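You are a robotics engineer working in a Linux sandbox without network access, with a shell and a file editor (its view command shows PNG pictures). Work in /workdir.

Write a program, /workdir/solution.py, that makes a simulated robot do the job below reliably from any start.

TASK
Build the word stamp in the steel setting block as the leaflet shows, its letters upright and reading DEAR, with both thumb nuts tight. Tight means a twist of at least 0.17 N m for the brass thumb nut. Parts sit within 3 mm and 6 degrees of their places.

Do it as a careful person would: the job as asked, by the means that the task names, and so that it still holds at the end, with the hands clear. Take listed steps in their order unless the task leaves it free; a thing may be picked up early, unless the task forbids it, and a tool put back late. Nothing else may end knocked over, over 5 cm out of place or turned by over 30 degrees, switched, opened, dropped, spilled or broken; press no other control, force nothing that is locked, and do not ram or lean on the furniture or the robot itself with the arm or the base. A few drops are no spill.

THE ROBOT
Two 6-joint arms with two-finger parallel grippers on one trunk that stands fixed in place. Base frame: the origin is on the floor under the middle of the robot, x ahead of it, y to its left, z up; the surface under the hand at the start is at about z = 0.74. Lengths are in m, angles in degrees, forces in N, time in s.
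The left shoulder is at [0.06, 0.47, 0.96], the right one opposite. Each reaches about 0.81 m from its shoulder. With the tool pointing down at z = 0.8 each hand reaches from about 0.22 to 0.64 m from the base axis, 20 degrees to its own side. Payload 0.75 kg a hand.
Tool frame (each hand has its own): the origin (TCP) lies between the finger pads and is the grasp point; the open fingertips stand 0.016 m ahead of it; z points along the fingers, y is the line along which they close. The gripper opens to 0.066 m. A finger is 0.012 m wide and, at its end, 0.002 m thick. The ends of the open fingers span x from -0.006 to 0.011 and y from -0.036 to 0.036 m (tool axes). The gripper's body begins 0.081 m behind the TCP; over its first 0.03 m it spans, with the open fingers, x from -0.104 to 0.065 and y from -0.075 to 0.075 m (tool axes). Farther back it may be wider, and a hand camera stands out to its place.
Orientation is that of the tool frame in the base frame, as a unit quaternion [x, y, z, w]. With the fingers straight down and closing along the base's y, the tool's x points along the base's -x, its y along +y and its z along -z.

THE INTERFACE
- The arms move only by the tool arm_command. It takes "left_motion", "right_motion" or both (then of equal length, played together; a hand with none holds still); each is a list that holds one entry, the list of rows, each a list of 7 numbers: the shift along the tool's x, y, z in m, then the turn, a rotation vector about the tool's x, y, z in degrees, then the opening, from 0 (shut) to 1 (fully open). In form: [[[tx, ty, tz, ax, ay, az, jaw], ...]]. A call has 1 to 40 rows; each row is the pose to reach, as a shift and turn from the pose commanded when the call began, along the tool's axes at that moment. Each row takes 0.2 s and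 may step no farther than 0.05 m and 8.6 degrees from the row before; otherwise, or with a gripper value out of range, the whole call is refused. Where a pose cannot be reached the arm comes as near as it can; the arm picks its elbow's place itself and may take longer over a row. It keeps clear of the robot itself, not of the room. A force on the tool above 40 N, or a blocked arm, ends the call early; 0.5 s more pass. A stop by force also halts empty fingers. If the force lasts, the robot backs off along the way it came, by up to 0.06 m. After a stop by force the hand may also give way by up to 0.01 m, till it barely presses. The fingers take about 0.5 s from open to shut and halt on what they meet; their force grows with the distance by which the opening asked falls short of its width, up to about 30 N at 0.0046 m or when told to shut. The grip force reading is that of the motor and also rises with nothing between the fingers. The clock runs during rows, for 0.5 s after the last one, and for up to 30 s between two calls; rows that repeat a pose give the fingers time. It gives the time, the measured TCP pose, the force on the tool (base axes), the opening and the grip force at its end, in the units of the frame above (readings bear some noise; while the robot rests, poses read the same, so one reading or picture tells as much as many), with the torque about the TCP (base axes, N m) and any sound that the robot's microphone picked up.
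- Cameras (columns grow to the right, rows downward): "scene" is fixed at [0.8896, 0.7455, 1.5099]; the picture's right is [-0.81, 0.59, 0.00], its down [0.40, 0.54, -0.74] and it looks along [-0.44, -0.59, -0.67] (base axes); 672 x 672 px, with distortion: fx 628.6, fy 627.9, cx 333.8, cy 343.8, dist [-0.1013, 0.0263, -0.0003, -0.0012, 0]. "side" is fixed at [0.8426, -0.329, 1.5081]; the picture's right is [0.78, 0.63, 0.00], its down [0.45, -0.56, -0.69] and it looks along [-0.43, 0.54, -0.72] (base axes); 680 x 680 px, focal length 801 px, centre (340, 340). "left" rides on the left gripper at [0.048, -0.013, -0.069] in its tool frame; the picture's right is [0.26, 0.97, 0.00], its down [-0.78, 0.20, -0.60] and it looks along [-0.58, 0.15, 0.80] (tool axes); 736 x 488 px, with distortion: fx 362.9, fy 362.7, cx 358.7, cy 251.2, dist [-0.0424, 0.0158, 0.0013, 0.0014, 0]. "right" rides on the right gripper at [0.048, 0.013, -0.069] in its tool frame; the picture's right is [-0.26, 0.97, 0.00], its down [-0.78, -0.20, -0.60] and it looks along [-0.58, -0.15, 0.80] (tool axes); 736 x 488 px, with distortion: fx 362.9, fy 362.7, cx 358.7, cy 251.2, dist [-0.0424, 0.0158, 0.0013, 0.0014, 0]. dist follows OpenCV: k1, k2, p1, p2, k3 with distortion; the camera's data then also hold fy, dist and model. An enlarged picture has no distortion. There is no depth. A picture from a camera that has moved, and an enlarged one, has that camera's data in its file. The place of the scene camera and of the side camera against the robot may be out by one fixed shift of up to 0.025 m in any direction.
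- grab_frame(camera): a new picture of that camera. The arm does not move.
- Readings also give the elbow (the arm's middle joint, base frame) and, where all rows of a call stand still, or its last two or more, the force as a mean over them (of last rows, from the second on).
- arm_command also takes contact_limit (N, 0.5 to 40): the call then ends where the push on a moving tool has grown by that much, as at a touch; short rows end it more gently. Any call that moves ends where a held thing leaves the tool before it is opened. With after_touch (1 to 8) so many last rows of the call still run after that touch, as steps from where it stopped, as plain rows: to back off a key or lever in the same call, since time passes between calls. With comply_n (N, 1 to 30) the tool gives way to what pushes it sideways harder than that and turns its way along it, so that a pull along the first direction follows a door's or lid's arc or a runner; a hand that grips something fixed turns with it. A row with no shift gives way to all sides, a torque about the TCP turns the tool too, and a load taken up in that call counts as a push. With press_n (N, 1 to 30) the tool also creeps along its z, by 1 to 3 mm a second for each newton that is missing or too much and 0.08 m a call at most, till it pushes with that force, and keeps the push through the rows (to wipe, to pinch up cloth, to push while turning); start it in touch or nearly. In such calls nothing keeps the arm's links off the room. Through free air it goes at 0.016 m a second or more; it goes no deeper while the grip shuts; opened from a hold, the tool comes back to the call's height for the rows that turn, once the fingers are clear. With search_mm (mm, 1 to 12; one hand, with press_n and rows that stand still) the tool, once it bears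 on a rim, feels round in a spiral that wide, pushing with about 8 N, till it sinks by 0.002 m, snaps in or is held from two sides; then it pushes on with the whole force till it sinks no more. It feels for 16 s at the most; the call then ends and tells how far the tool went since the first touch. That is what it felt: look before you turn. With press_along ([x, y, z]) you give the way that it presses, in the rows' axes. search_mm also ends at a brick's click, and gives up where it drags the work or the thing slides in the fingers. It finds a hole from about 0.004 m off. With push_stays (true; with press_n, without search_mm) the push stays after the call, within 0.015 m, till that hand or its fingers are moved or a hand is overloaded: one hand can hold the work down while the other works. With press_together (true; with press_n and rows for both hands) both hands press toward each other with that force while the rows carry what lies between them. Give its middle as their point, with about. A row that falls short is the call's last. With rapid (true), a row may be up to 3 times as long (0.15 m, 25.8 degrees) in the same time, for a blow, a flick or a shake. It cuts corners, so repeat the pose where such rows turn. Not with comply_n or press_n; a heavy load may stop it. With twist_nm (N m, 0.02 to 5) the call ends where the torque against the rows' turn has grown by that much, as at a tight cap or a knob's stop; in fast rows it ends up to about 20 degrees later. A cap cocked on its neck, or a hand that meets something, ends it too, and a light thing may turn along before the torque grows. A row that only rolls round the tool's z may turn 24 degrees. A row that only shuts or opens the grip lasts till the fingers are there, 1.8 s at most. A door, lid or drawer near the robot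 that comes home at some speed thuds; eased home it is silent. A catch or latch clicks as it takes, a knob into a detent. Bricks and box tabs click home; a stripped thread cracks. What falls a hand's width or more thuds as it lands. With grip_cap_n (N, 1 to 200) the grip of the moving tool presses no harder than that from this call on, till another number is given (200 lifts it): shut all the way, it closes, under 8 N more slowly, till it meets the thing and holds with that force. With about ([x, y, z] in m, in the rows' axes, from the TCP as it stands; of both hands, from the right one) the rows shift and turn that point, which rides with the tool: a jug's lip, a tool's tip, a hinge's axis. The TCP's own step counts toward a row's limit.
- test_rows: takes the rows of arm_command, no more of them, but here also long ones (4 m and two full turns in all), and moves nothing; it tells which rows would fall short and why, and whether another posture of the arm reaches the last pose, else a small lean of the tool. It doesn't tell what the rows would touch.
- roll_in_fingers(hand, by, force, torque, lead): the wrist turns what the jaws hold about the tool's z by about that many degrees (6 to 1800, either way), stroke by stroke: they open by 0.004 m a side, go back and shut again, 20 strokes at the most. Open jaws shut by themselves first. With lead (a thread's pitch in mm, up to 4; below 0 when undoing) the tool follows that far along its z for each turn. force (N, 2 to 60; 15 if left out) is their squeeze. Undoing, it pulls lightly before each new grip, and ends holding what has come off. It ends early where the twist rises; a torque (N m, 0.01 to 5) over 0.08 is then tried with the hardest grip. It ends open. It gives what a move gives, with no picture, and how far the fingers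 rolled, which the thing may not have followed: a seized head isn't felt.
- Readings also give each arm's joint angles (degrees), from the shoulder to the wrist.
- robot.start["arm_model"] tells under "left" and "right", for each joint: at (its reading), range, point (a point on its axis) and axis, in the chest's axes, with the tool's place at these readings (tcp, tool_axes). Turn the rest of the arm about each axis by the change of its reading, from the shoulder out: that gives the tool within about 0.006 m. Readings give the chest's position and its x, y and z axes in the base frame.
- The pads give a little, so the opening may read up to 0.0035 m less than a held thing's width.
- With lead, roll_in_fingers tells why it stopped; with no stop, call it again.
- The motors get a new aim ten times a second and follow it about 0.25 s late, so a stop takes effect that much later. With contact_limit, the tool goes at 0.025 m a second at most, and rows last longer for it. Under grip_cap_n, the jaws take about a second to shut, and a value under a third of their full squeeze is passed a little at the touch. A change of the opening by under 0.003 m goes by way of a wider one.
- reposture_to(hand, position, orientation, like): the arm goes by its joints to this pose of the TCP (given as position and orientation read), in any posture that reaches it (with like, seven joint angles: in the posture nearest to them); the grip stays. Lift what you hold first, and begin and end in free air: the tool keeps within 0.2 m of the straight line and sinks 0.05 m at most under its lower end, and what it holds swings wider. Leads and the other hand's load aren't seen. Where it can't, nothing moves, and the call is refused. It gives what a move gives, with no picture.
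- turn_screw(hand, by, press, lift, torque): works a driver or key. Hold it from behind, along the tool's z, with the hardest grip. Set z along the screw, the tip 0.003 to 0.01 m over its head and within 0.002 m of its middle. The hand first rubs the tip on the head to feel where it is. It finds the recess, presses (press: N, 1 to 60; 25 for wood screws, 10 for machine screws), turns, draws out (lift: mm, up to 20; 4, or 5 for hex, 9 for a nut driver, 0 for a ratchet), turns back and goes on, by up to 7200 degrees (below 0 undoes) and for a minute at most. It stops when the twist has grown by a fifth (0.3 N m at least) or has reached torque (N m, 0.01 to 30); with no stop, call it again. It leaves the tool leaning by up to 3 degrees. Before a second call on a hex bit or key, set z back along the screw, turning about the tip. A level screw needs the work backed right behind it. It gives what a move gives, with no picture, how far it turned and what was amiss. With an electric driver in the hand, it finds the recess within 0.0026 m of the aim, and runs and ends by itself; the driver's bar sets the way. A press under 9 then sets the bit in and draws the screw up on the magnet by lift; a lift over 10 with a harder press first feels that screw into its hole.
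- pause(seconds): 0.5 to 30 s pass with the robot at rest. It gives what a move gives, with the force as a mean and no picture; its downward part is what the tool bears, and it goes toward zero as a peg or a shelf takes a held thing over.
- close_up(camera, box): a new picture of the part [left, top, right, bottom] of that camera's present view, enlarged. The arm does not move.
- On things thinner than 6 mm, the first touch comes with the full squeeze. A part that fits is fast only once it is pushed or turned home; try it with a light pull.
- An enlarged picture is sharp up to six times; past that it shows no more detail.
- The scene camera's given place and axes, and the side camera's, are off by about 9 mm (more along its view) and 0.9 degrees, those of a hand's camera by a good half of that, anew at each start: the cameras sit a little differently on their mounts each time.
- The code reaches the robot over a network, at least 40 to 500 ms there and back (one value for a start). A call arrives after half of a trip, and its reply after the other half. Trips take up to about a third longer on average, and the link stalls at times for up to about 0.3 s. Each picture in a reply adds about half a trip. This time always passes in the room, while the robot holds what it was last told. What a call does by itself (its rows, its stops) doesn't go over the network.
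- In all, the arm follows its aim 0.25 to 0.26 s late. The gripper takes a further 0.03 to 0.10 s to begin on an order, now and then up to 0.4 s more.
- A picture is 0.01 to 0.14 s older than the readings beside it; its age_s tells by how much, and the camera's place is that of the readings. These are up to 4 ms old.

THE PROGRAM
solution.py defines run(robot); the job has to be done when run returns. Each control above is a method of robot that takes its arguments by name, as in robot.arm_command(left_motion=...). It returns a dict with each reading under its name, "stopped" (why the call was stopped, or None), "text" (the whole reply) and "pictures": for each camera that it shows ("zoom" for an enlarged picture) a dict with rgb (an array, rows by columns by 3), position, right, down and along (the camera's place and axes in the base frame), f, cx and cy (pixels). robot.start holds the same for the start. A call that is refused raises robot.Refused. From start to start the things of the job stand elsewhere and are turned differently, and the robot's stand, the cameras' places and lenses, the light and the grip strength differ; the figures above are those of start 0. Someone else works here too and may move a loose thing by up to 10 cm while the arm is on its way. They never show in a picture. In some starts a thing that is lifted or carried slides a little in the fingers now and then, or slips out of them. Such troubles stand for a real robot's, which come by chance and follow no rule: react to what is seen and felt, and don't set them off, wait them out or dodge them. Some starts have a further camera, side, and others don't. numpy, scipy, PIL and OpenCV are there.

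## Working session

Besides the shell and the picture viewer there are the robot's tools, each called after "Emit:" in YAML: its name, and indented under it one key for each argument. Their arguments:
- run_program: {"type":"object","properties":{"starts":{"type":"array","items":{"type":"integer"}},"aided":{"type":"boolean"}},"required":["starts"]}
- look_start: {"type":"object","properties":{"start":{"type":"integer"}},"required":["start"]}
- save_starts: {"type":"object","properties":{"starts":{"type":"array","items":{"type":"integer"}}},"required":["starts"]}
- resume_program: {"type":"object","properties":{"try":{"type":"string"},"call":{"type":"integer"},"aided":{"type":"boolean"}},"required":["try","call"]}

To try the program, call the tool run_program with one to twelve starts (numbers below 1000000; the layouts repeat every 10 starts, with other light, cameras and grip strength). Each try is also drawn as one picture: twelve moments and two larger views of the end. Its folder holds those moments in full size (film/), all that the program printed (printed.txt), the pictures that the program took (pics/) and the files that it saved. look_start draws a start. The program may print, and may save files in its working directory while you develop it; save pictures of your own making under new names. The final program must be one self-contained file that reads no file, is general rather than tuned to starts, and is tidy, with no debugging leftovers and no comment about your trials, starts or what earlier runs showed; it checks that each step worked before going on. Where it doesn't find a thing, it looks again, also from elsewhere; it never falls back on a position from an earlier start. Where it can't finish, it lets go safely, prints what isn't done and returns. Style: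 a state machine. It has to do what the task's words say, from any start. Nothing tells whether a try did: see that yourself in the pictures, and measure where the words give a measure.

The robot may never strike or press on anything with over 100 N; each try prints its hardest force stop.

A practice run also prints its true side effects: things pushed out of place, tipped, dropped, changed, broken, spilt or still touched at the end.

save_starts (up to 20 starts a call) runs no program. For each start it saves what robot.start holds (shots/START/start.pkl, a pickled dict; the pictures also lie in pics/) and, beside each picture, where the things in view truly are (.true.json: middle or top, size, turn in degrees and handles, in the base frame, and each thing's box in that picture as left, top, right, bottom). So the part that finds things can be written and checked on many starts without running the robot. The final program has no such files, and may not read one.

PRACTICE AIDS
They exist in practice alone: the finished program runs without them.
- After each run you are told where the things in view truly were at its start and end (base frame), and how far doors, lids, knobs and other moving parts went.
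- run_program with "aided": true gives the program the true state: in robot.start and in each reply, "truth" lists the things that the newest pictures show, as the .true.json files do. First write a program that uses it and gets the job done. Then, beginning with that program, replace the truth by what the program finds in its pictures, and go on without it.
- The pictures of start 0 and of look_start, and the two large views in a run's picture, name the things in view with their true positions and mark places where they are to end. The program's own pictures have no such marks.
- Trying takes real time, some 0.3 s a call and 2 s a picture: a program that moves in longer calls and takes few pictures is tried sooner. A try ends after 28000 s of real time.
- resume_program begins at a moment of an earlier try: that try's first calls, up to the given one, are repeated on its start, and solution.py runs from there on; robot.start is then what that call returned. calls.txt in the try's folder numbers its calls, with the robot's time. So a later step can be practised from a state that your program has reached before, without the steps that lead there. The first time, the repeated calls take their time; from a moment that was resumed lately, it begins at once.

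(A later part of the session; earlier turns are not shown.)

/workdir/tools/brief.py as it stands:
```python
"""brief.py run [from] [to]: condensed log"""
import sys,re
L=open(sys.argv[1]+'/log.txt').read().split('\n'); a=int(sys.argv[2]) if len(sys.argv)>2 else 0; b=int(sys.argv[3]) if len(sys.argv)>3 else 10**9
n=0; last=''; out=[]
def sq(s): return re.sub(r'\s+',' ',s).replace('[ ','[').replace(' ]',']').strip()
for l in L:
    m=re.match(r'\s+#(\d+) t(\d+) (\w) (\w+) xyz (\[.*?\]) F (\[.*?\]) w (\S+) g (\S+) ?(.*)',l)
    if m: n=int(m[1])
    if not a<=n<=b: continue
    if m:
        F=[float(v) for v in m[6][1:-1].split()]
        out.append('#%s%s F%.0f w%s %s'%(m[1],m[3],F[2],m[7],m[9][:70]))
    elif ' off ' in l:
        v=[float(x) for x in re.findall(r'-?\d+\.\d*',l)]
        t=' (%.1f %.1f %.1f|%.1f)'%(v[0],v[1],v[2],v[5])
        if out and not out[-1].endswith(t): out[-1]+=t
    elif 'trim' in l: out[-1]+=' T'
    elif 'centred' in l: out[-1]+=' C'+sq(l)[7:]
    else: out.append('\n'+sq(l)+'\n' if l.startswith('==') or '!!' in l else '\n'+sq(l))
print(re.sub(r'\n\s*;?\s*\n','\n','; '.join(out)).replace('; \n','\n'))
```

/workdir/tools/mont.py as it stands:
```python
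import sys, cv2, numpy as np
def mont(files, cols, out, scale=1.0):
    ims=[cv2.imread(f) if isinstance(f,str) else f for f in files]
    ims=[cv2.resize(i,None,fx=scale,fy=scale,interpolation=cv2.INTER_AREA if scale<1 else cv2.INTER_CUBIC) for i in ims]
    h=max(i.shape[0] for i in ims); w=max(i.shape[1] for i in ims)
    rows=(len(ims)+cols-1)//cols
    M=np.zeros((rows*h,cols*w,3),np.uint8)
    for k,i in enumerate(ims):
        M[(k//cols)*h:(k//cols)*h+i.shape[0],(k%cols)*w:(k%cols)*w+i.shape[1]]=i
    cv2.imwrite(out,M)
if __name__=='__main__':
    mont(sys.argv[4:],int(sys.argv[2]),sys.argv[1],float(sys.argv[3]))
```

```bash
cd /workdir && echo ---101; python tools/brief.py runs/033_start101 220 264 | cut -c1-1000; echo ---109;  python tools/brief.py runs/033_start109 158 190 | cut -c1-1000
```

```text
---101
#220l F2 w36.0 
look v221 left
sight letter R ok 0.89/1.00 moved [0.15 -0.17 -0.35 -0.06 -0.08 0.13]
-> letter R on table [382.63 -3.01 -0.01 -0.01 -0. -124.83] chi 1; #222l F1 w36.0  (-1.6 1.5 -8.8|-0.0); #223l F1 w36.0  (-2.0 1.0 -6.8|-0.1); #224l F1 w36.0  (-0.9 -0.6 -2.2|-0.0); #225l F1 w36.0  (-0.9 -0.5 -2.0|-0.0); #226l F1 w36.0  (0.2 -2.5 1.8|-0.0); #227l F1 w22.5 
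== INSERT letter R at 227 cpu 80
; #228l F-2 w22.5 
look v229 left
sight letter R ok 0.89/0.60 moved [0.99 -0.44 2.09 -1.76 0.13 -0.26]
-> letter R on left [-2.19 -0.3 32.17 -0.15 179.54 1.67] chi 10
sight setting block ok 0.89/0.26 moved [-0.22 0.12 0.26 0.02 -0.04 0.1]
-> setting block on table [461.89 116.4 0.02 0.02 0.01 86.97] chi 2
sight frame ok 0.98/0.23 moved [0.22 0.22 0.65 0.29 0.5 -0.17]
-> frame on setting block [0.72 0.44 9.7 -0.06 -0.06 0.07] chi 7; #230l F0 w22.5 ; #231l F2 w22.5 
look v232 left
sight letter R ok 0.89/0.51 moved [-0.08 -0.14 0.34 -0.7 0.12 -0.12]
-> letter R on left [-2.16 -0.35 32.03 -0.2 179.61 2.06] chi 1 (0.8 -1.8 -8.9|0.3) T; #233l F0 w22.5  (-4.7 5.9 -8.2|0.3) T; #234l F-0 w22.5  (-2.2 0.7 -7.7|0.1) T; #235l F0 w22.5  (-1.6 1.8 -7.5|0.1) (-1.6 1.8 -24.5|0.1); #236l F0 w22.5  (0.1 2.4 -24.0|0.0); #237l F2 w22.5  (0.8 1.6 -22.4|0.0); #238l F1 w22.5  (1.4 1.4 -21.1|0.0); #239l F1 w22.5  (1.7 1.2 -20.6|0.1); #240l F3 w22.5  (2.3 0.3 -17.8|0.1); #241l F5 w22.5  (2.2 0.4 -17.8|0.1); #242l F7 w22.5  (2.2 0.4 -17.7|0.1); #243l F7 w22.5  (2.1 0.4 -17.7|0.0); #244l F8 w22.5 ; #245l F8 w22.5 
look v246 left
sight letter R ok 0.92/0.54 moved [-2.98 -1.74 2.91 -1.98 2.11 -1.06]
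surprise letter R 72
-> letter R on left [0.71 -1.96 29.39 1.88 -178.22 -5.09] chi 5
surprise setting block 27
surprise frame 23
inserted False 19.3; #247l F8 w22.5 
look v248 left
sight letter R ok 0.95/0.53 moved [3.29 2.18 -2.14 2.53 -3.05 1.15]
surprise letter R 82
-> letter R on left [-2.43 -0.01 31.5 -0.03 178.67 1.21] chi 5 (10.1 -1.8 -1.7|-0.6) (10.1 -1.8 -18.7|-0.6); #249l F8 w22.5 ; #250l F8 w22.5 
look v251 left
sight letter R ok 0.93/0.52 moved [0.47 -0.04 -0.4 -0.3 -0.43 0.04]
-> letter R on left [-2.64 -0.07 31.67 -0.09 178.51 1.52] chi 2
inserted False 18.2; #252l F1 w22.5 
look v253 left
sight letter R ok 0.94/0.48 moved [0.11 0.77 -0.73 1.02 0.71 0.22]
-> letter R on left [-2.69 0.11 31.91 0.01 178.7 1.18] chi 5 (1.9 -3.0 -3.3|-0.5) T; #254l F1 w22.5  (-5.4 5.8 -2.7|0.2) T; #255l F-0 w22.5  (0.4 0.2 -2.1|0.0) T; #256l F0 w22.5  (-1.8 0.3 -2.4|0.1) T; #257l F1 w22.5  (0.6 0.0 -19.1|-0.1); #258l F1 w22.5  (0.0 0.6 -19.0|0.0); #259l F1 w22.5  (-0.1 0.5 -18.4|0.0); #260l F3 w22.5  (0.7 -0.4 -17.2|0.0); #261l F5 w22.5  (0.3 0.3 -16.7|0.0); #262l F7 w22.5  (-0.2 0.6 -16.6|0.0); #263l F8 w22.5 ; #264l F8 w22.5 
look v265 left
sight letter R ok 0.90/0.46 moved [0.49 -0.68 1.6 -0.66 -2.93 0.01]
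surprise letter R 25
-> letter R on left [-3.18 -0.54 30.38 0.04 175.79 2.18] chi 1
surprise frame 21
sight letter A NO 0.44/0.63 moved [0.05 -0.17 0.06 0.05 0.01 -0.02]
inserted False 18.2
!! TROUBLE the letter R does not go in
>> insert: the letter R does not go in
== RECOVER letter R at 265 cpu 91

---109
#158l F-0 w35.7  (-0.6 0.1 -3.7|-0.2); #159l F1 w35.7  (-0.8 0.6 -3.6|-0.2); #160l F1 w35.7  (-0.7 0.5 -2.1|-0.2); #161l F1 w35.7  (0.6 -0.8 -0.2|-0.2); #162l F1 w23.0 
== INSERT letter A at 162 cpu 83
; #163l F0 w23.0 
look v164 left
sight letter A ok 0.86/0.80 moved [-1.78 -0.07 -0.66 -0.86 -0.52 -0.23]
-> letter A on left [3.45 -0.07 36. 0.21 -179.92 -0.78] chi 8
sight setting block ok 1.00/0.22 moved [-0.52 0.12 -0.16 0.12 -0.02 -0.13]
-> setting block on table [449.07 172.06 -0.09 -0.03 -0.1 90.35] chi 5
sight frame ok 0.94/0.48 moved [0.18 0.02 0.06 -0.15 0.04 -0.08]
-> frame on setting block [0.54 -0.35 10.17 -0.05 -0.35 0.08] chi 1; #165l F1 w23.0 ; #166l F2 w23.0 
look v167 left
sight letter A ok 0.84/0.78 moved [-0.36 -0.01 0.12 -0.33 0.03 -0.11]
-> letter A on left [3.65 -0.07 35.96 0.28 -179.86 -0.97] chi 3 (1.4 0.1 -8.7|0.2) T; #168l F1 w23.0  (-5.2 0.1 -7.1|-0.5) T; #169l F1 w23.0  (-1.4 1.8 -6.9|-0.1) (-1.4 1.8 -23.9|-0.1); #170l F1 w23.0  (-1.3 1.7 -23.6|-0.1); #171l F2 w23.0  (-0.9 1.4 -22.2|0.0); #172l F2 w23.0  (-0.7 1.4 -21.6|0.0); #173l F1 w23.0  (2.3 -1.2 -16.4|-0.2); #174l F3 w23.0  (2.0 -0.9 -16.2|-0.4); #175l F6 w23.0  (1.2 -0.6 -16.0|-0.2); #176l F7 w23.0  (1.1 -0.5 -15.9|-0.2); #177l F9 w23.0  (1.0 -0.4 -15.9|-0.2); #178l F7 w23.0 stopped in row 5 (left hand): it sank and bears again, or is held from
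inserted True -0.2; #179l F1 w29.8 ; #180l F-3 w29.8 ; #181l F-3 w66.0 ; #182l F0 w66.0 
== VERIFY letter A at 182 cpu 87
look v183 left
sight setting block NO 0.97/0.26 moved [-0.12 0.33 0.08 -0.03 -0.05 0.02]
surprise setting block 721
find setting block True 0.67/0.32 table [448.89 142.12 -0. 0. -0.02 90.35]
sight frame ok 0.63/0.48 moved [1.63 -0.53 -0.17 -4.08 0.64 0.05]
surprise frame 27
-> frame on setting block [1.7 -0.88 9.98 -4.13 0.26 0.11] chi 3
sight letter A NO 0.30/0.44 moved [-3.58 -0.43 -0.63 1.19 -7.07 1.36]
!! TROUBLE the letter A is not where it was left
>> verify: the letter A is not where it was left
== RECOVER letter A at 183 cpu 90
; #184l F-0 w66.0 ; #185l F-3 w66.0 ; #186l F-3 w66.0 
== SURVEY letter A at 186 cpu 90
; #187l F-0 w66.0 
look v188 left
sight frame NO 0.48/0.60 moved [-0.41 0.1 -0.3 0.82 -0.07 -0.06]
sight letter E NO 0.42/0.73 moved [-0.31 0.01 0.09 0.17 -0.07 -0.02]
== CHOOSE letter A at 188 cpu 92
sits letter A False frame [10.21 1.96 1.21 16.39 -4.91 176.28]
move letter A left hold [3.18 0. 35.12 0. 10.] -> frame [-10.75 0. -3.1 0. 0. 180.]
== PICK letter A at 188 cpu 92
; #189l F0 w66.0 
look v190 left
sight letter D NO 0.49/0.68 moved [-1.1 0.34 -0.67 -0.25 -0.41 -0.04]
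sight setting block NO 0.88/0.27 moved [28.9 0.58 -0.1 -0.04 -0.05 0.04]
surprise setting block 35
find setting block True 0.67/0.34 table [448.55 136.89 -0.01 -0. -0.01 90.43]
sight frame ok 0.51/0.59 moved [7.39 -0.35 -0.12 -1.56 -0.21 -0.03]
surprise frame 49
-> frame on setting block [6.58 -1.21 9.68 -5.78 -0.17 0.12] chi 17
```

```bash
cd /workdir && R=runs/033_start101; python tools/mont.py /tmp/m.png 2 1 $R/v229.jpg $R/v232.jpg $R/v246.jpg $R/v253.jpg $R/v265.jpg runs/033_start109/v183.jpg
```

```text
(no output)
```

View /tmp/m.png

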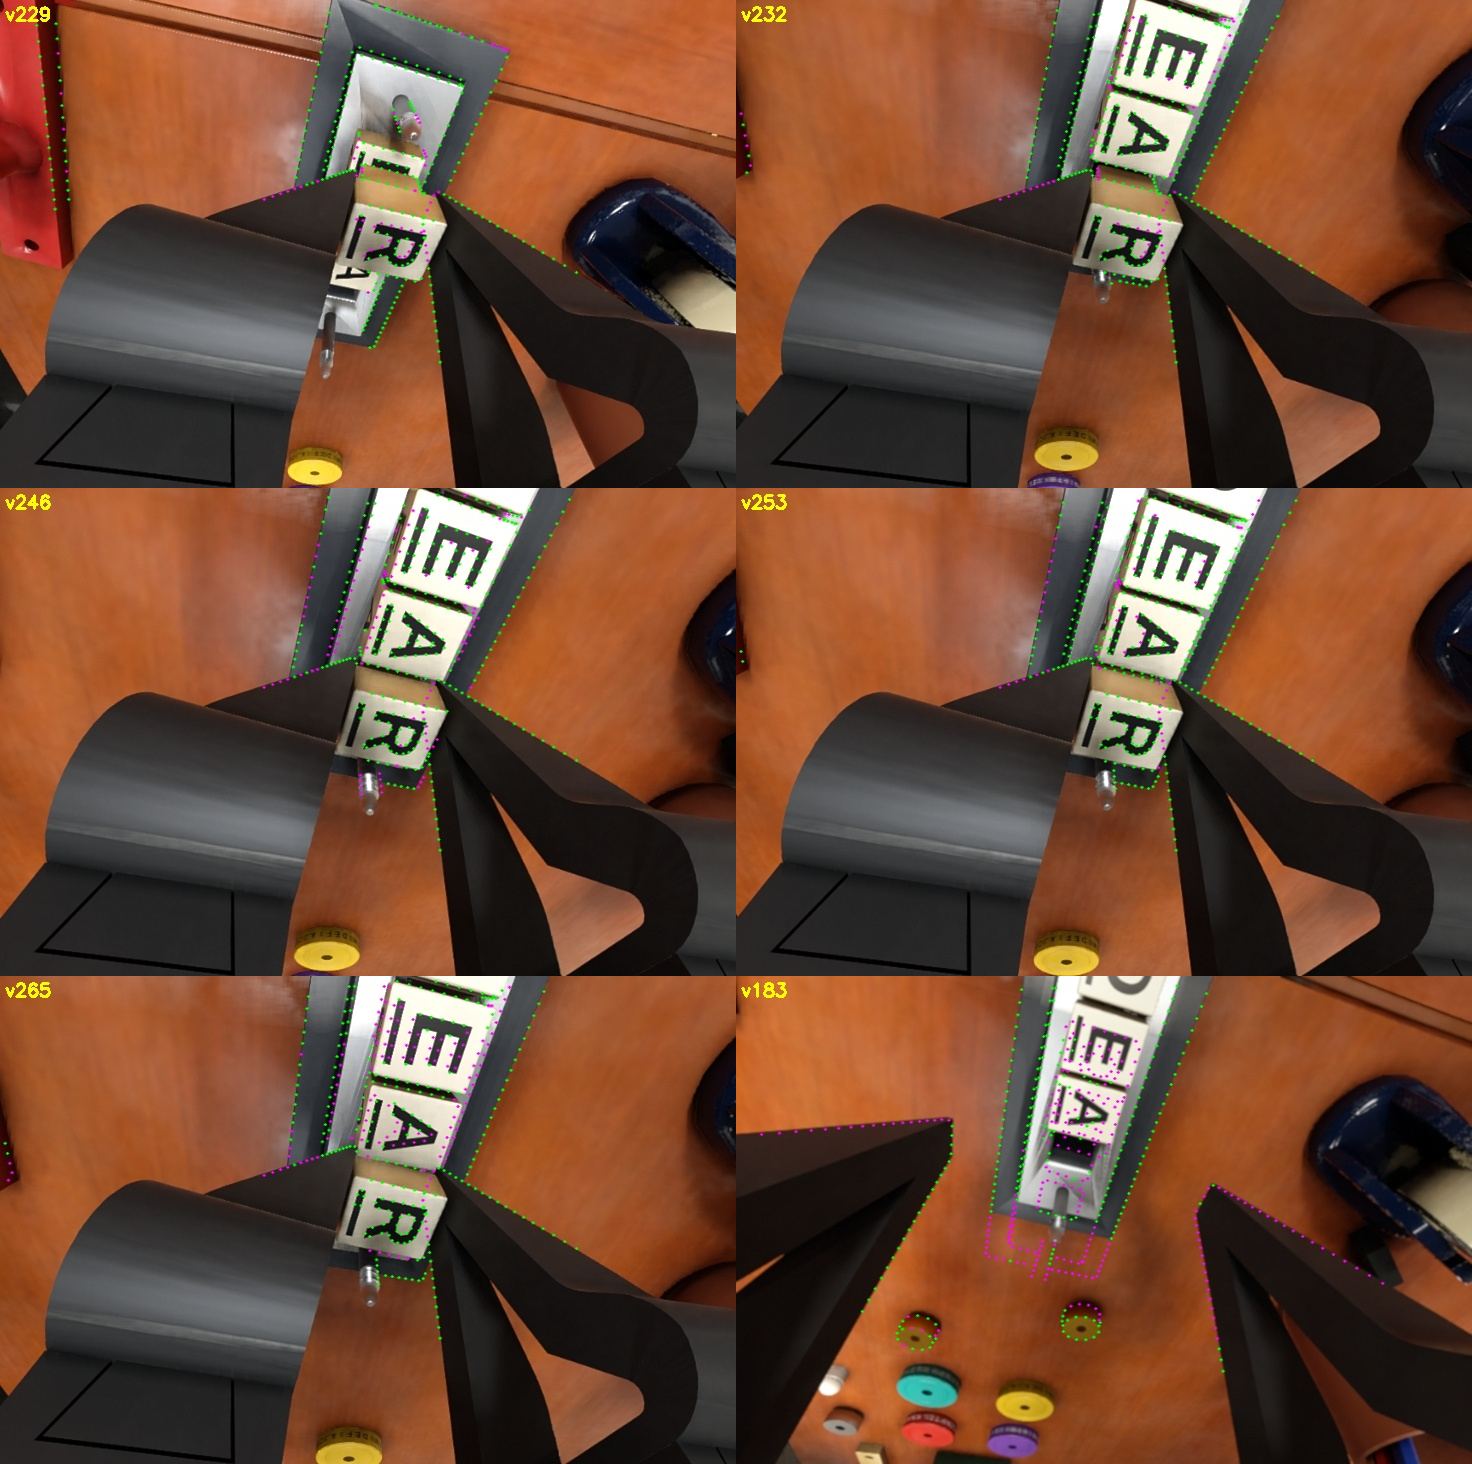

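```bash
cd /workdir && awk '/#24[0-5] /||/#26[0-4] /||/#30[0-5] /||/#35[5-9] /' runs/033_start101/log.txt | cut -c1-200; python tools/brief.py runs/033_start101 266 412 | grep -v "^sight.*ok\|^look" | cut -c1-800 | head -60
```

```text
   #240 t497 l arm_ xyz [451.3  84.6 796.5] F [-0.95  1.05  3.37] w 22.5 g 32 
   #241 t499 l arm_ xyz [451.4  84.5 796.5] F [-4.88  4.75  4.84] w 22.5 g 33 
   #242 t500 l arm_ xyz [451.4  84.5 796.4] F [-0.8   0.84  6.55] w 22.5 g 33 
   #243 t502 l arm_ xyz [451.6  84.3 796.4] F [-5.06  4.67  7.26] w 22.5 g 33 
   #244 t518 l arm_ xyz [454.2  84.4 795.3] F [-0.99  0.31  7.58] w 22.5 g 33 
   #245 t535 l arm_ xyz [450.9  85.7 795.3] F [ 0.02 -1.09  7.71] w 22.5 g 32 
   #260 t589 l arm_ xyz [451.5  85.1 795.6] F [-3.52  3.86  3.41] w 22.5 g 33 
   #261 t591 l arm_ xyz [451.9  84.4 795.1] F [-5.42  5.11  5.03] w 22.5 g 33 
   #262 t592 l arm_ xyz [452.3  84.2 795. ] F [ 0.78 -0.33  7.03] w 22.5 g 33 
   #263 t609 l arm_ xyz [455.   83.  795.4] F [-0.54  0.12  7.67] w 22.5 g 34 
   #264 t626 l arm_ xyz [453.6  85.6 795.3] F [-2.37 -1.19  7.77] w 22.5 g 33 
   #300 t743 l arm_ xyz [455.4  82.3 795. ] F [-4.08  3.92  4.18] w 22.5 g 33 
   #301 t745 l arm_ xyz [455.4  82.3 795. ] F [-2.37  2.05  5.01] w 22.5 g 33 
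   #302 t746 l arm_ xyz [455.5  82.2 795. ] F [-1.29  1.05  6.83] w 22.5 g 33 
   #303 t748 l arm_ xyz [455.6  82.1 794.9] F [-3.49  3.39  9.24] w 22.5 g 33 
   #304 t760 l arm_ xyz [452.1  82.6 784.2] F [-1.62  0.97  7.43] w 22.5 g 33 stopped in row 5 (left hand): it sank and bears again, or is held from two sides; the commanded pose is now the measured o
   #305 t777 l arm_ xyz [451.5  84.  780.8] F [ 0.85 -0.77  7.55] w 22.6 g 33 
   #355 t918 l arm_ xyz [428.   92.1 802.8] F [-0.5  1.3  5.7] w 22.5 g 33 
   #356 t920 l arm_ xyz [427.8  92.1 802.8] F [ 2.11 -1.44  6.14] w 22.5 g 33 
   #357 t921 l arm_ xyz [427.7  92.1 802.7] F [0.12 0.64 6.83] w 22.5 g 33 
   #358 t923 l arm_ xyz [427.7  92.1 802.7] F [-0.5   0.46  8.61] w 22.5 g 34 
   #359 t940 l arm_ xyz [430.6  89.6 802.4] F [ 0.44 -0.28  7.87] w 22.5 g 33 
#266l F-3 w22.5 ; #267l F-1 w22.5 
== SURVEY letter R at 267 cpu 91
== CHOOSE letter R at 267 cpu 91
move letter R left hold [1.2 0. 35.5 0. 0.] -> frame [-32.25 0. -3.1 0. 0. 180.]
== INSERT letter R at 267 cpu 91
; #268l F-2 w22.5 
-> letter R on left [-4.07 -0.09 30.84 0.22 174.78 1.32] chi 8
surprise setting block 42
-> setting block on table [460.59 116.34 0.07 0.09 0.04 86.49] chi 5
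-> frame on setting block [0.73 0.27 9.66 -0.07 -0.03 0.09] chi 10; #270l F0 w22.5 ; #271l F1 w22.5 
-> letter R on left [-4.19 0.03 30.98 0.22 174.73 1.08] chi 2 (2.3 -1.9 -5.3|-0.1) T; #273l F1 w22.5  (-2.8 3.8 -4.5|0.1) T; #274l F0 w22.5  (-1.5 0.7 -2.3|0.1) T; #275l F-0 w22.5  (-1.6 1.5 -2.7|0.2) T; #276l F1 w22.5  (0.1 0.5 -21.1|0.2); #277l F1 w22.5  (0.1 0.6 -21.0|0.2); #278l F1 w22.5  (-0.3 1.0 -20.6|0.3); #279l F1 w22.5  (0.7 -0.3 -17.9|0.2); #280l F2 w22.5  (0.8 -0.3 -17.7|0.2); #281l F4 w22.5  (0.7 -0.1 -17.5|0.2); #282l F5 w22.5  (0.6 0.4 -16.7|0.2); #283l F9 w22.5  (0.2 0.8 -16.5|0.2); #284l F8 w22.5 ; #285l F8 w22.5 
-> letter R on left [-4.27 0.07 31.03 0.22 174.64 1.01] chi 2
inserted False 16.6; #287l F2 w22.5 
-> letter R on left [-4.3 0.05 31.03 0.2 174.59 1.06] chi 0 (-5.5 -4.4 -6.7|-0.6) T; #289l F0 w22.5  (-8.6 -0.8 -2.4|-0.4) T; #290l F3 w22.5  (-2.2 -2.2 -1.2|0.1) (-2.2 -2.2 -18.2|0.1); #291l F6 w22.5  (-2.1 -2.3 -18.2|0.1); #292l F10 w22.5  (-2.3 -2.1 -18.1|0.1); #293l F8 w22.5 ; #294l F8 w22.5 
-> letter R on left [-4.31 0.05 31.02 0.19 174.59 1.02] chi 0
surprise frame 27
inserted False 18.7; #296l F1 w22.5 
-> letter R on left [-4.27 0.15 31.05 0.24 174.71 0.78] chi 8 (2.3 -3.0 -3.4|-0.7) T; #298l F2 w22.5  (-4.3 3.3 -0.9|0.3) (-4.3 3.3 -17.9|0.3); #299l F3 w22.5  (-4.4 3.4 -17.9|0.3); #300l F4 w22.5  (-4.5 3.5 -17.8|-0.0); #301l F5 w22.5  (-4.5 3.5 -17.8|-0.0); #302l F7 w22.5  (-4.6 3.6 -17.8|-0.0); #303l F9 w22.5  (-4.7 3.7 -17.7|-0.0); #304l F7 w22.5 stopped in row 5 (left hand): it sank and bears again, or is held from; #305l F8 w22.6 
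-> letter R on left [-4.26 0.13 31.03 0.18 174.72 0.85] chi 1
inserted False 3.3
!! TROUBLE the letter R does not go in
>> insert: the letter R does not go in
== RECOVER letter R at 306 cpu 101
; #307l F-5 w22.6 ; #308l F-2 w22.6 
== SURVEY letter R at 308 cpu 102
== CHOOSE letter R at 308 cpu 102
move letter R left hold [1.2 0. 35.5 0. 0.] -> frame [-32.25 0. -3.1 0. 0. 180.]
== INSERT letter R at 308 cpu 102
; #309l F-4 w22.5 
-> letter R on left [-4.24 0.19 31.06 0.12 174.82 0.69] chi 8
sight letter D NO 0.25/0.80 moved [0.69 0.09 0.14 -0.04 0.07 0.01]
sight letter E NO 0.29/0.47 moved [-0.05 -0.14 -0.18 0.02 -0.02 0.01]
surprise setting block 4801
-> setting block on table [440.07 120.09 0.09 0.07 0.14 87.04] chi 13
surprise frame 180
-> frame on setting block [2.81 0.1 11.93 -1.69 2.21 -0.1] chi 5
== CHOOSE letter R at 310 cpu 104
move letter R left hold [1.2 0. 35.5 0. 0.] -> frame [-32.25 0. -3.1 0. 0. 180.]
== INSERT letter R at 310 cpu 104
; #311l F-4 w22.5 
surprise letter R 356
-> letter R on left [-7.6 0.86 31.57 -0.71 170.08 -0.58] chi 4
sight letter D NO 0.24/0.80 moved [0.6 0.08 0.2 -0.33 0.29 -0.08]
sight letter E NO 0.19/0.74 moved [-0.04 -0. -0.13 0.18 -0.02 -0.03]
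surprise setting block 308
-> setting block on table [435.29 121.27 0.1 0.13 0.18 85.74] chi 5
sight frame NO 0.43/0.30 moved [-2.98 6.13 -1.18 -0.86 4.66 -0.38]; #313l F-2 w22.5 ; #314l F-1 w22.5 
-> letter R on left [-7.47 1.46 32.08 -0.14 170.76 -1.86] chi 18
surprise frame 38
sight letter D NO 0.20/0.30 moved [-1.31 -0.01 0.51 -0.35 -0.58 -0.16]
sight letter E NO 0.37/0.75 moved [-2.21 -0.63 -0.54 1.36 -0.79 -0.16]
sight letter A NO 0.26/0.88 moved [0.09 0.37 0.35 -0.43 -0.08 0.1] (1.2 -3.5 -8.9|-0.2) T; #316l F-3 w22.5  (-5.7 7.2 -7.7|0.5) T; #317l F-1 w22.5  (-2.9 2.7 -7.6|0.3) T; #318l F-1 w22.5  (-0.2 1.1 -7.1|0.0) T; #319l F-1 w22.5  (-1.8 1.1 -23.4|0.1); #320l F-1 w22.5  (-2.2 1.1 -22.6|0.1); #321l F-1 w22.5  (-2.0 1.0 -22.3|0.1); #322l F-1 w22.5  (0.4 -0.7 -19.2|0.1); #323l F1 w22.5  (0.7 -0.9 -16.8|0.1); #324l F1 w22.5  (0.5 -0.8 -16.8|0.1); #325l F1 w22.5  (0.6 -0.3 -14.2|0.1); #326l F2 w22.5  (-0.1 0.1 -13.9|0.2); #327l F2 w22.5  (-0.5 0.5 -11.4|0.1); #328l F2 w22.5  (0.5 -0.2 -6.7|0.1); #329l F6 w22.5  (0.3 0.0 -6.5|0.1); #330l F10 w22.5  (-0.3 0.5 -6.3|0.1); #331l F6 w22.5 ; #332l F6 w22.5 
-> letter R on left [-7.34 1.13 31.88 0.06 170.66 -1.01] chi 10
sight setting block NO 0.35/0.14 moved [0.01 0.08 -0.1 0.01 -0.04 -0.07]
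sight frame NO 0.29/0.21 moved [-0.8 -0.42 0.48 0.48 0.33 0.37]
sight letter E NO 0.49/0.82 moved [0.38 1.8 0.24 -0.83 0.47 0.22]
sight letter A NO 0.32/0.89 moved [0.48 1.41 0.74 -0.71 -0.22 0.01]
inserted False 6.4; #334l F1 w22.5 
surprise letter R 78
-> letter R on left [-5.06 1.5 31.94 0.65 174.33 -2.04] chi 2
```

```bash
cd /workdir && echo ---104; python tools/brief.py runs/033_start104 334 345 | cut -c1-500; echo ---106;  python tools/brief.py runs/033_start106 245 250 | cut -c1-400; echo ---107;  python tools/brief.py runs/033_start107 20 26 | cut -c1-400;  echo ---108;  python tools/brief.py runs/033_start108 137 186 | cut -c1-900
```

```text
---104
#334l F0 w40.1  (-0.2 0.5 -1.8|-0.0); #335l F0 w40.1  (1.0 -0.5 -1.9|-0.1); #336l F1 w40.1  (0.7 -0.2 -1.7|-0.1); #337l F2 w40.1  (0.6 -0.1 -1.5|-0.1); #338l F1 w40.1  (0.5 0.1 -0.3|-0.1); #339l F2 w27.2 
== INSERT handle at 339 cpu 125
; #340l F-0 w27.2 
look v341 left
sight handle ok 0.77/0.76 moved [2.8 0.29 -0.06 1.84 -2. 0.09]
-> handle on left [-19.46 0.31 18.45 0.12 178.43 -2.77] chi 15
sight setting block NO 1.00/0.09 moved [0.88 -0.12 -0.11 0.01 -0.05 0.02]
find setting block False
sight frame NO 0.96/0.15 moved [3.29 0.66 -0.59 0.31 0.72 -0.23]
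!! TROUBLE the setting block is not where it was
>> insert: the setting block is not where it was
== RECOVER handle at 341 cpu 128
; #342l F-3 w27.2 
== SURVEY handle at 342 cpu 128
; #343l F-1 w27.2 
look v344 left
find setting block False; #345l F-1 w27.2 
look v346 left
find setting block False
---106
#245l F2 w39.7  (0.9 -1.2 -1.1|0.1); #246l F1 w39.7  (1.1 -1.9 0.4|0.1); #247l F3 w27.4 
== INSERT handle at 247 cpu 99
; #248l F-0 w27.4 
look v249 left
sight handle ok 0.68/0.73 moved [1.59 -0.94 -0.36 -0.95 -0.48 -0.82]
-> handle on left [-16.49 -0.9 17.9 -1.21 179.76 1.47] chi 7
sight setting block NO 0.94/0.06 moved [0.18 -0.41 0.01 -0.01 -0.02 -0.17]
find setting block False
sight frame NO 0.92/0.14 moved [0.12 -0.01 -0.63 0.05 0.45 -0.36]
!! TROUBLE the setting block is not where it was
>> insert: the setting block is not where it was
== RECOVER handle at 249 cpu 102
; #250l F-3 w27.4 
== SURVEY handle at 250 cpu 102

---107
#20r F2 w50.1  (0.2 -1.3 -3.7|0.1); #21r F2 w50.1  (0.8 -0.7 -1.7|0.2); #22r F1 w50.1  (1.1 -0.4 -0.7|0.2); #23r F3 w37.6 
== INSERT frame at 23 cpu 37
; #24r F-1 w37.6 
look v025 right
sight frame ok 0.68/0.77 moved [1.21 -0.14 -0.24 -0.47 0.02 0.24]
-> frame on right [-1.87 0.13 22.88 176.88 -0.44 31.29] chi 3
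sight setting block NO 0.16/0.13 moved [-0.22 10.21 -0.05 -0. -0. -0.87]
find setting block False
!! TROUBLE the setting block is not where it was
>> insert: the setting block is not where it was
== RECOVER frame at 25 cpu 40
; #26r F-5 w37.6 
== SURVEY frame at 26 cpu 40

---108
#137l F-2 w66.0 
== VERIFY letter E at 137 cpu 59
look v138 left
sight setting block NO 0.96/0.28 moved [-0.23 0.08 -0.02 -0.05 -0.1 -0.01]
find setting block True 0.88/0.35 table [431.19 144.21 -0.01 0.08 -0.08 57.99]
sight frame ok 0.81/0.47 moved [-1.51 0.45 0.49 -0.46 -0.49 -0.08]
surprise frame 51
-> frame on setting block [-1.56 0.05 10.06 -0.34 -0.5 -0.02] chi 1
sight letter E ok 0.85/0.75 moved [-0.91 1.19 -0.06 -1.22 -0.65 1.21]
-> letter E on frame [11.4 0.65 -3.06 -1.21 1.89 -178.83] chi 4
== CHOOSE letter E at 138 cpu 62
sits letter E True frame [11.4 0.65 -3.06 -1.21 1.89 -178.83]
>> The letter E is put in place.
move letter E left hold [-1.2 0. 35.5 180. 0.] -> frame [10.75 -0. -3.1 0. 0. 180.]
== CHOOSE letter E at 138 cpu 62
move letter A left hold [-6.79 0. 33.36 180. 30.] -> frame [-10.75 0. -3.1 0. 0. 180.]
== PICK letter A at 138 cpu 64
; #139l F-1 w66.0 ; #140l F1 w66.0 
look v141 left
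sight letter A ok 0.96/0.85 moved [0.37 -0.12 0.17 0.08 0.01 0.83]
-> letter A on table [323.24 338.86 0.01 0.01 0.02 -1.06] chi 3; #142l F2 w36.0 
look v143 left
sight letter A ok 0.94/0.90 moved [0.18 -0.05 0.1 0.03 -0.01 0.63]
-> letter A on table [323.29 338.86 0.01 0.02 0.02 -0.9] chi 1; #144l F2 w36.0  (-1.9 -0.2 -29.8|0.0) T; #145l F1 w36.0  (-1.7 -0.3 -29.7|0.1) T; #146l F-0 w36.0  (-1.4 -0.6 -29.4|0.3) T; #147l F-0 w36.0  (-1.1 -0.7 -29.2|0.3) T; #148l F0 w36.0  (-1.0 -0.7 -29.2|0.3); #149l F0 w36.0  (-0.8 -0.7 -29.1|0.3); #150l F0 w36.0  (-0.7 -0.7 -29.0|0.3); #151l F0 w36.0  (-0.6 -0.7 -28.9|0.3); #152l F0 w36.0  (-0.6 -0.9 -29.0|0.3); #153l F0 w36.0  (-0.4 -0.9 -28.9|0.3); #154l F-0 w36.0  (-0.3 -0.9 -28.9|0.3); #155l F-0 w36.0  (-0.2 -0.9 -28.8|0.3); #156l F-0 w36.0  (-0.1 -0.9 -28.8|0.3); #157l F0 w36.0  (-0.1 -0.9 -28.7|0.3); #158l F-0 w36.0  (-0.0 -0.9 -28.7|0.4); #159l F0 w36.0  (-0.0 -0.9 -28.7|0.4); #160l F-0 w36.0  (0.1 -0.8 -28.2|0.4); #161l F-0 w36.0  (0.1 -0.8 -28.2|0.4); #162l F0 w36.0  (0.1 -0.8 -28.2|0.4); #163l F0 w36.0  (0.2 -0.8 -28.2|0.4); #164l F0 w36.0  (0.2 -0.8 -28.1|0.4); #165l 
!! TROUBLE the fingers do not get down to the letter A
>> pick: the fingers do not get down to the letter A
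== RECOVER letter A at 178 cpu 67
; #179l F1 w48.1 ; #180l F-2 w48.1 ; #181l F-1 w66.2 
== SURVEY letter A at 181 cpu 67
== CHOOSE letter A at 181 cpu 67
move letter A left hold [-6.79 0. 33.36 180. 30.] -> frame [-10.75 0. -3.1 0. 0. 180.]
== PICK letter A at 181 cpu 69
; #182l F1 w66.2 
look v183 left
sight letter A ok 1.00/0.85 moved [0.22 -0.31 -0.03 -0.04 -0. 1.18]
-> letter A on table [323.46 338.7 0.02 0.01 0.02 -0.8] chi 3; #184l F1 w36.0 
look v185 left
find letter A False
!! TROUBLE the letter A is not where it was
>> pick: the letter A is not where it was
== RECOVER letter A at 185 cpu 72
; #186l F1 w47.8 
```

```bash
cd /workdir; ls; wc -l src/*.py; ls runs | tail -20
```

```text
exp
pics
runs
shots
solution.py
src
start0
tools
view
  173 src/a_geom.py
  225 src/b_vision.py
   51 src/c_kin.py
  195 src/d_parts.py
  144 src/e_belief.py
  185 src/f_eyes.py
  156 src/g_arm.py
  216 src/h_plan.py
  402 src/i_skills.py
  278 src/j_job.py
 2025 total
024_start39
025_start39
026_start39
027_start39
027_start45
028_start30
029_start30
030_start30
031_start30
032_start30
033_start100
033_start101
033_start102
033_start103
033_start104
033_start105
033_start106
033_start107
033_start108
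033_start109
```

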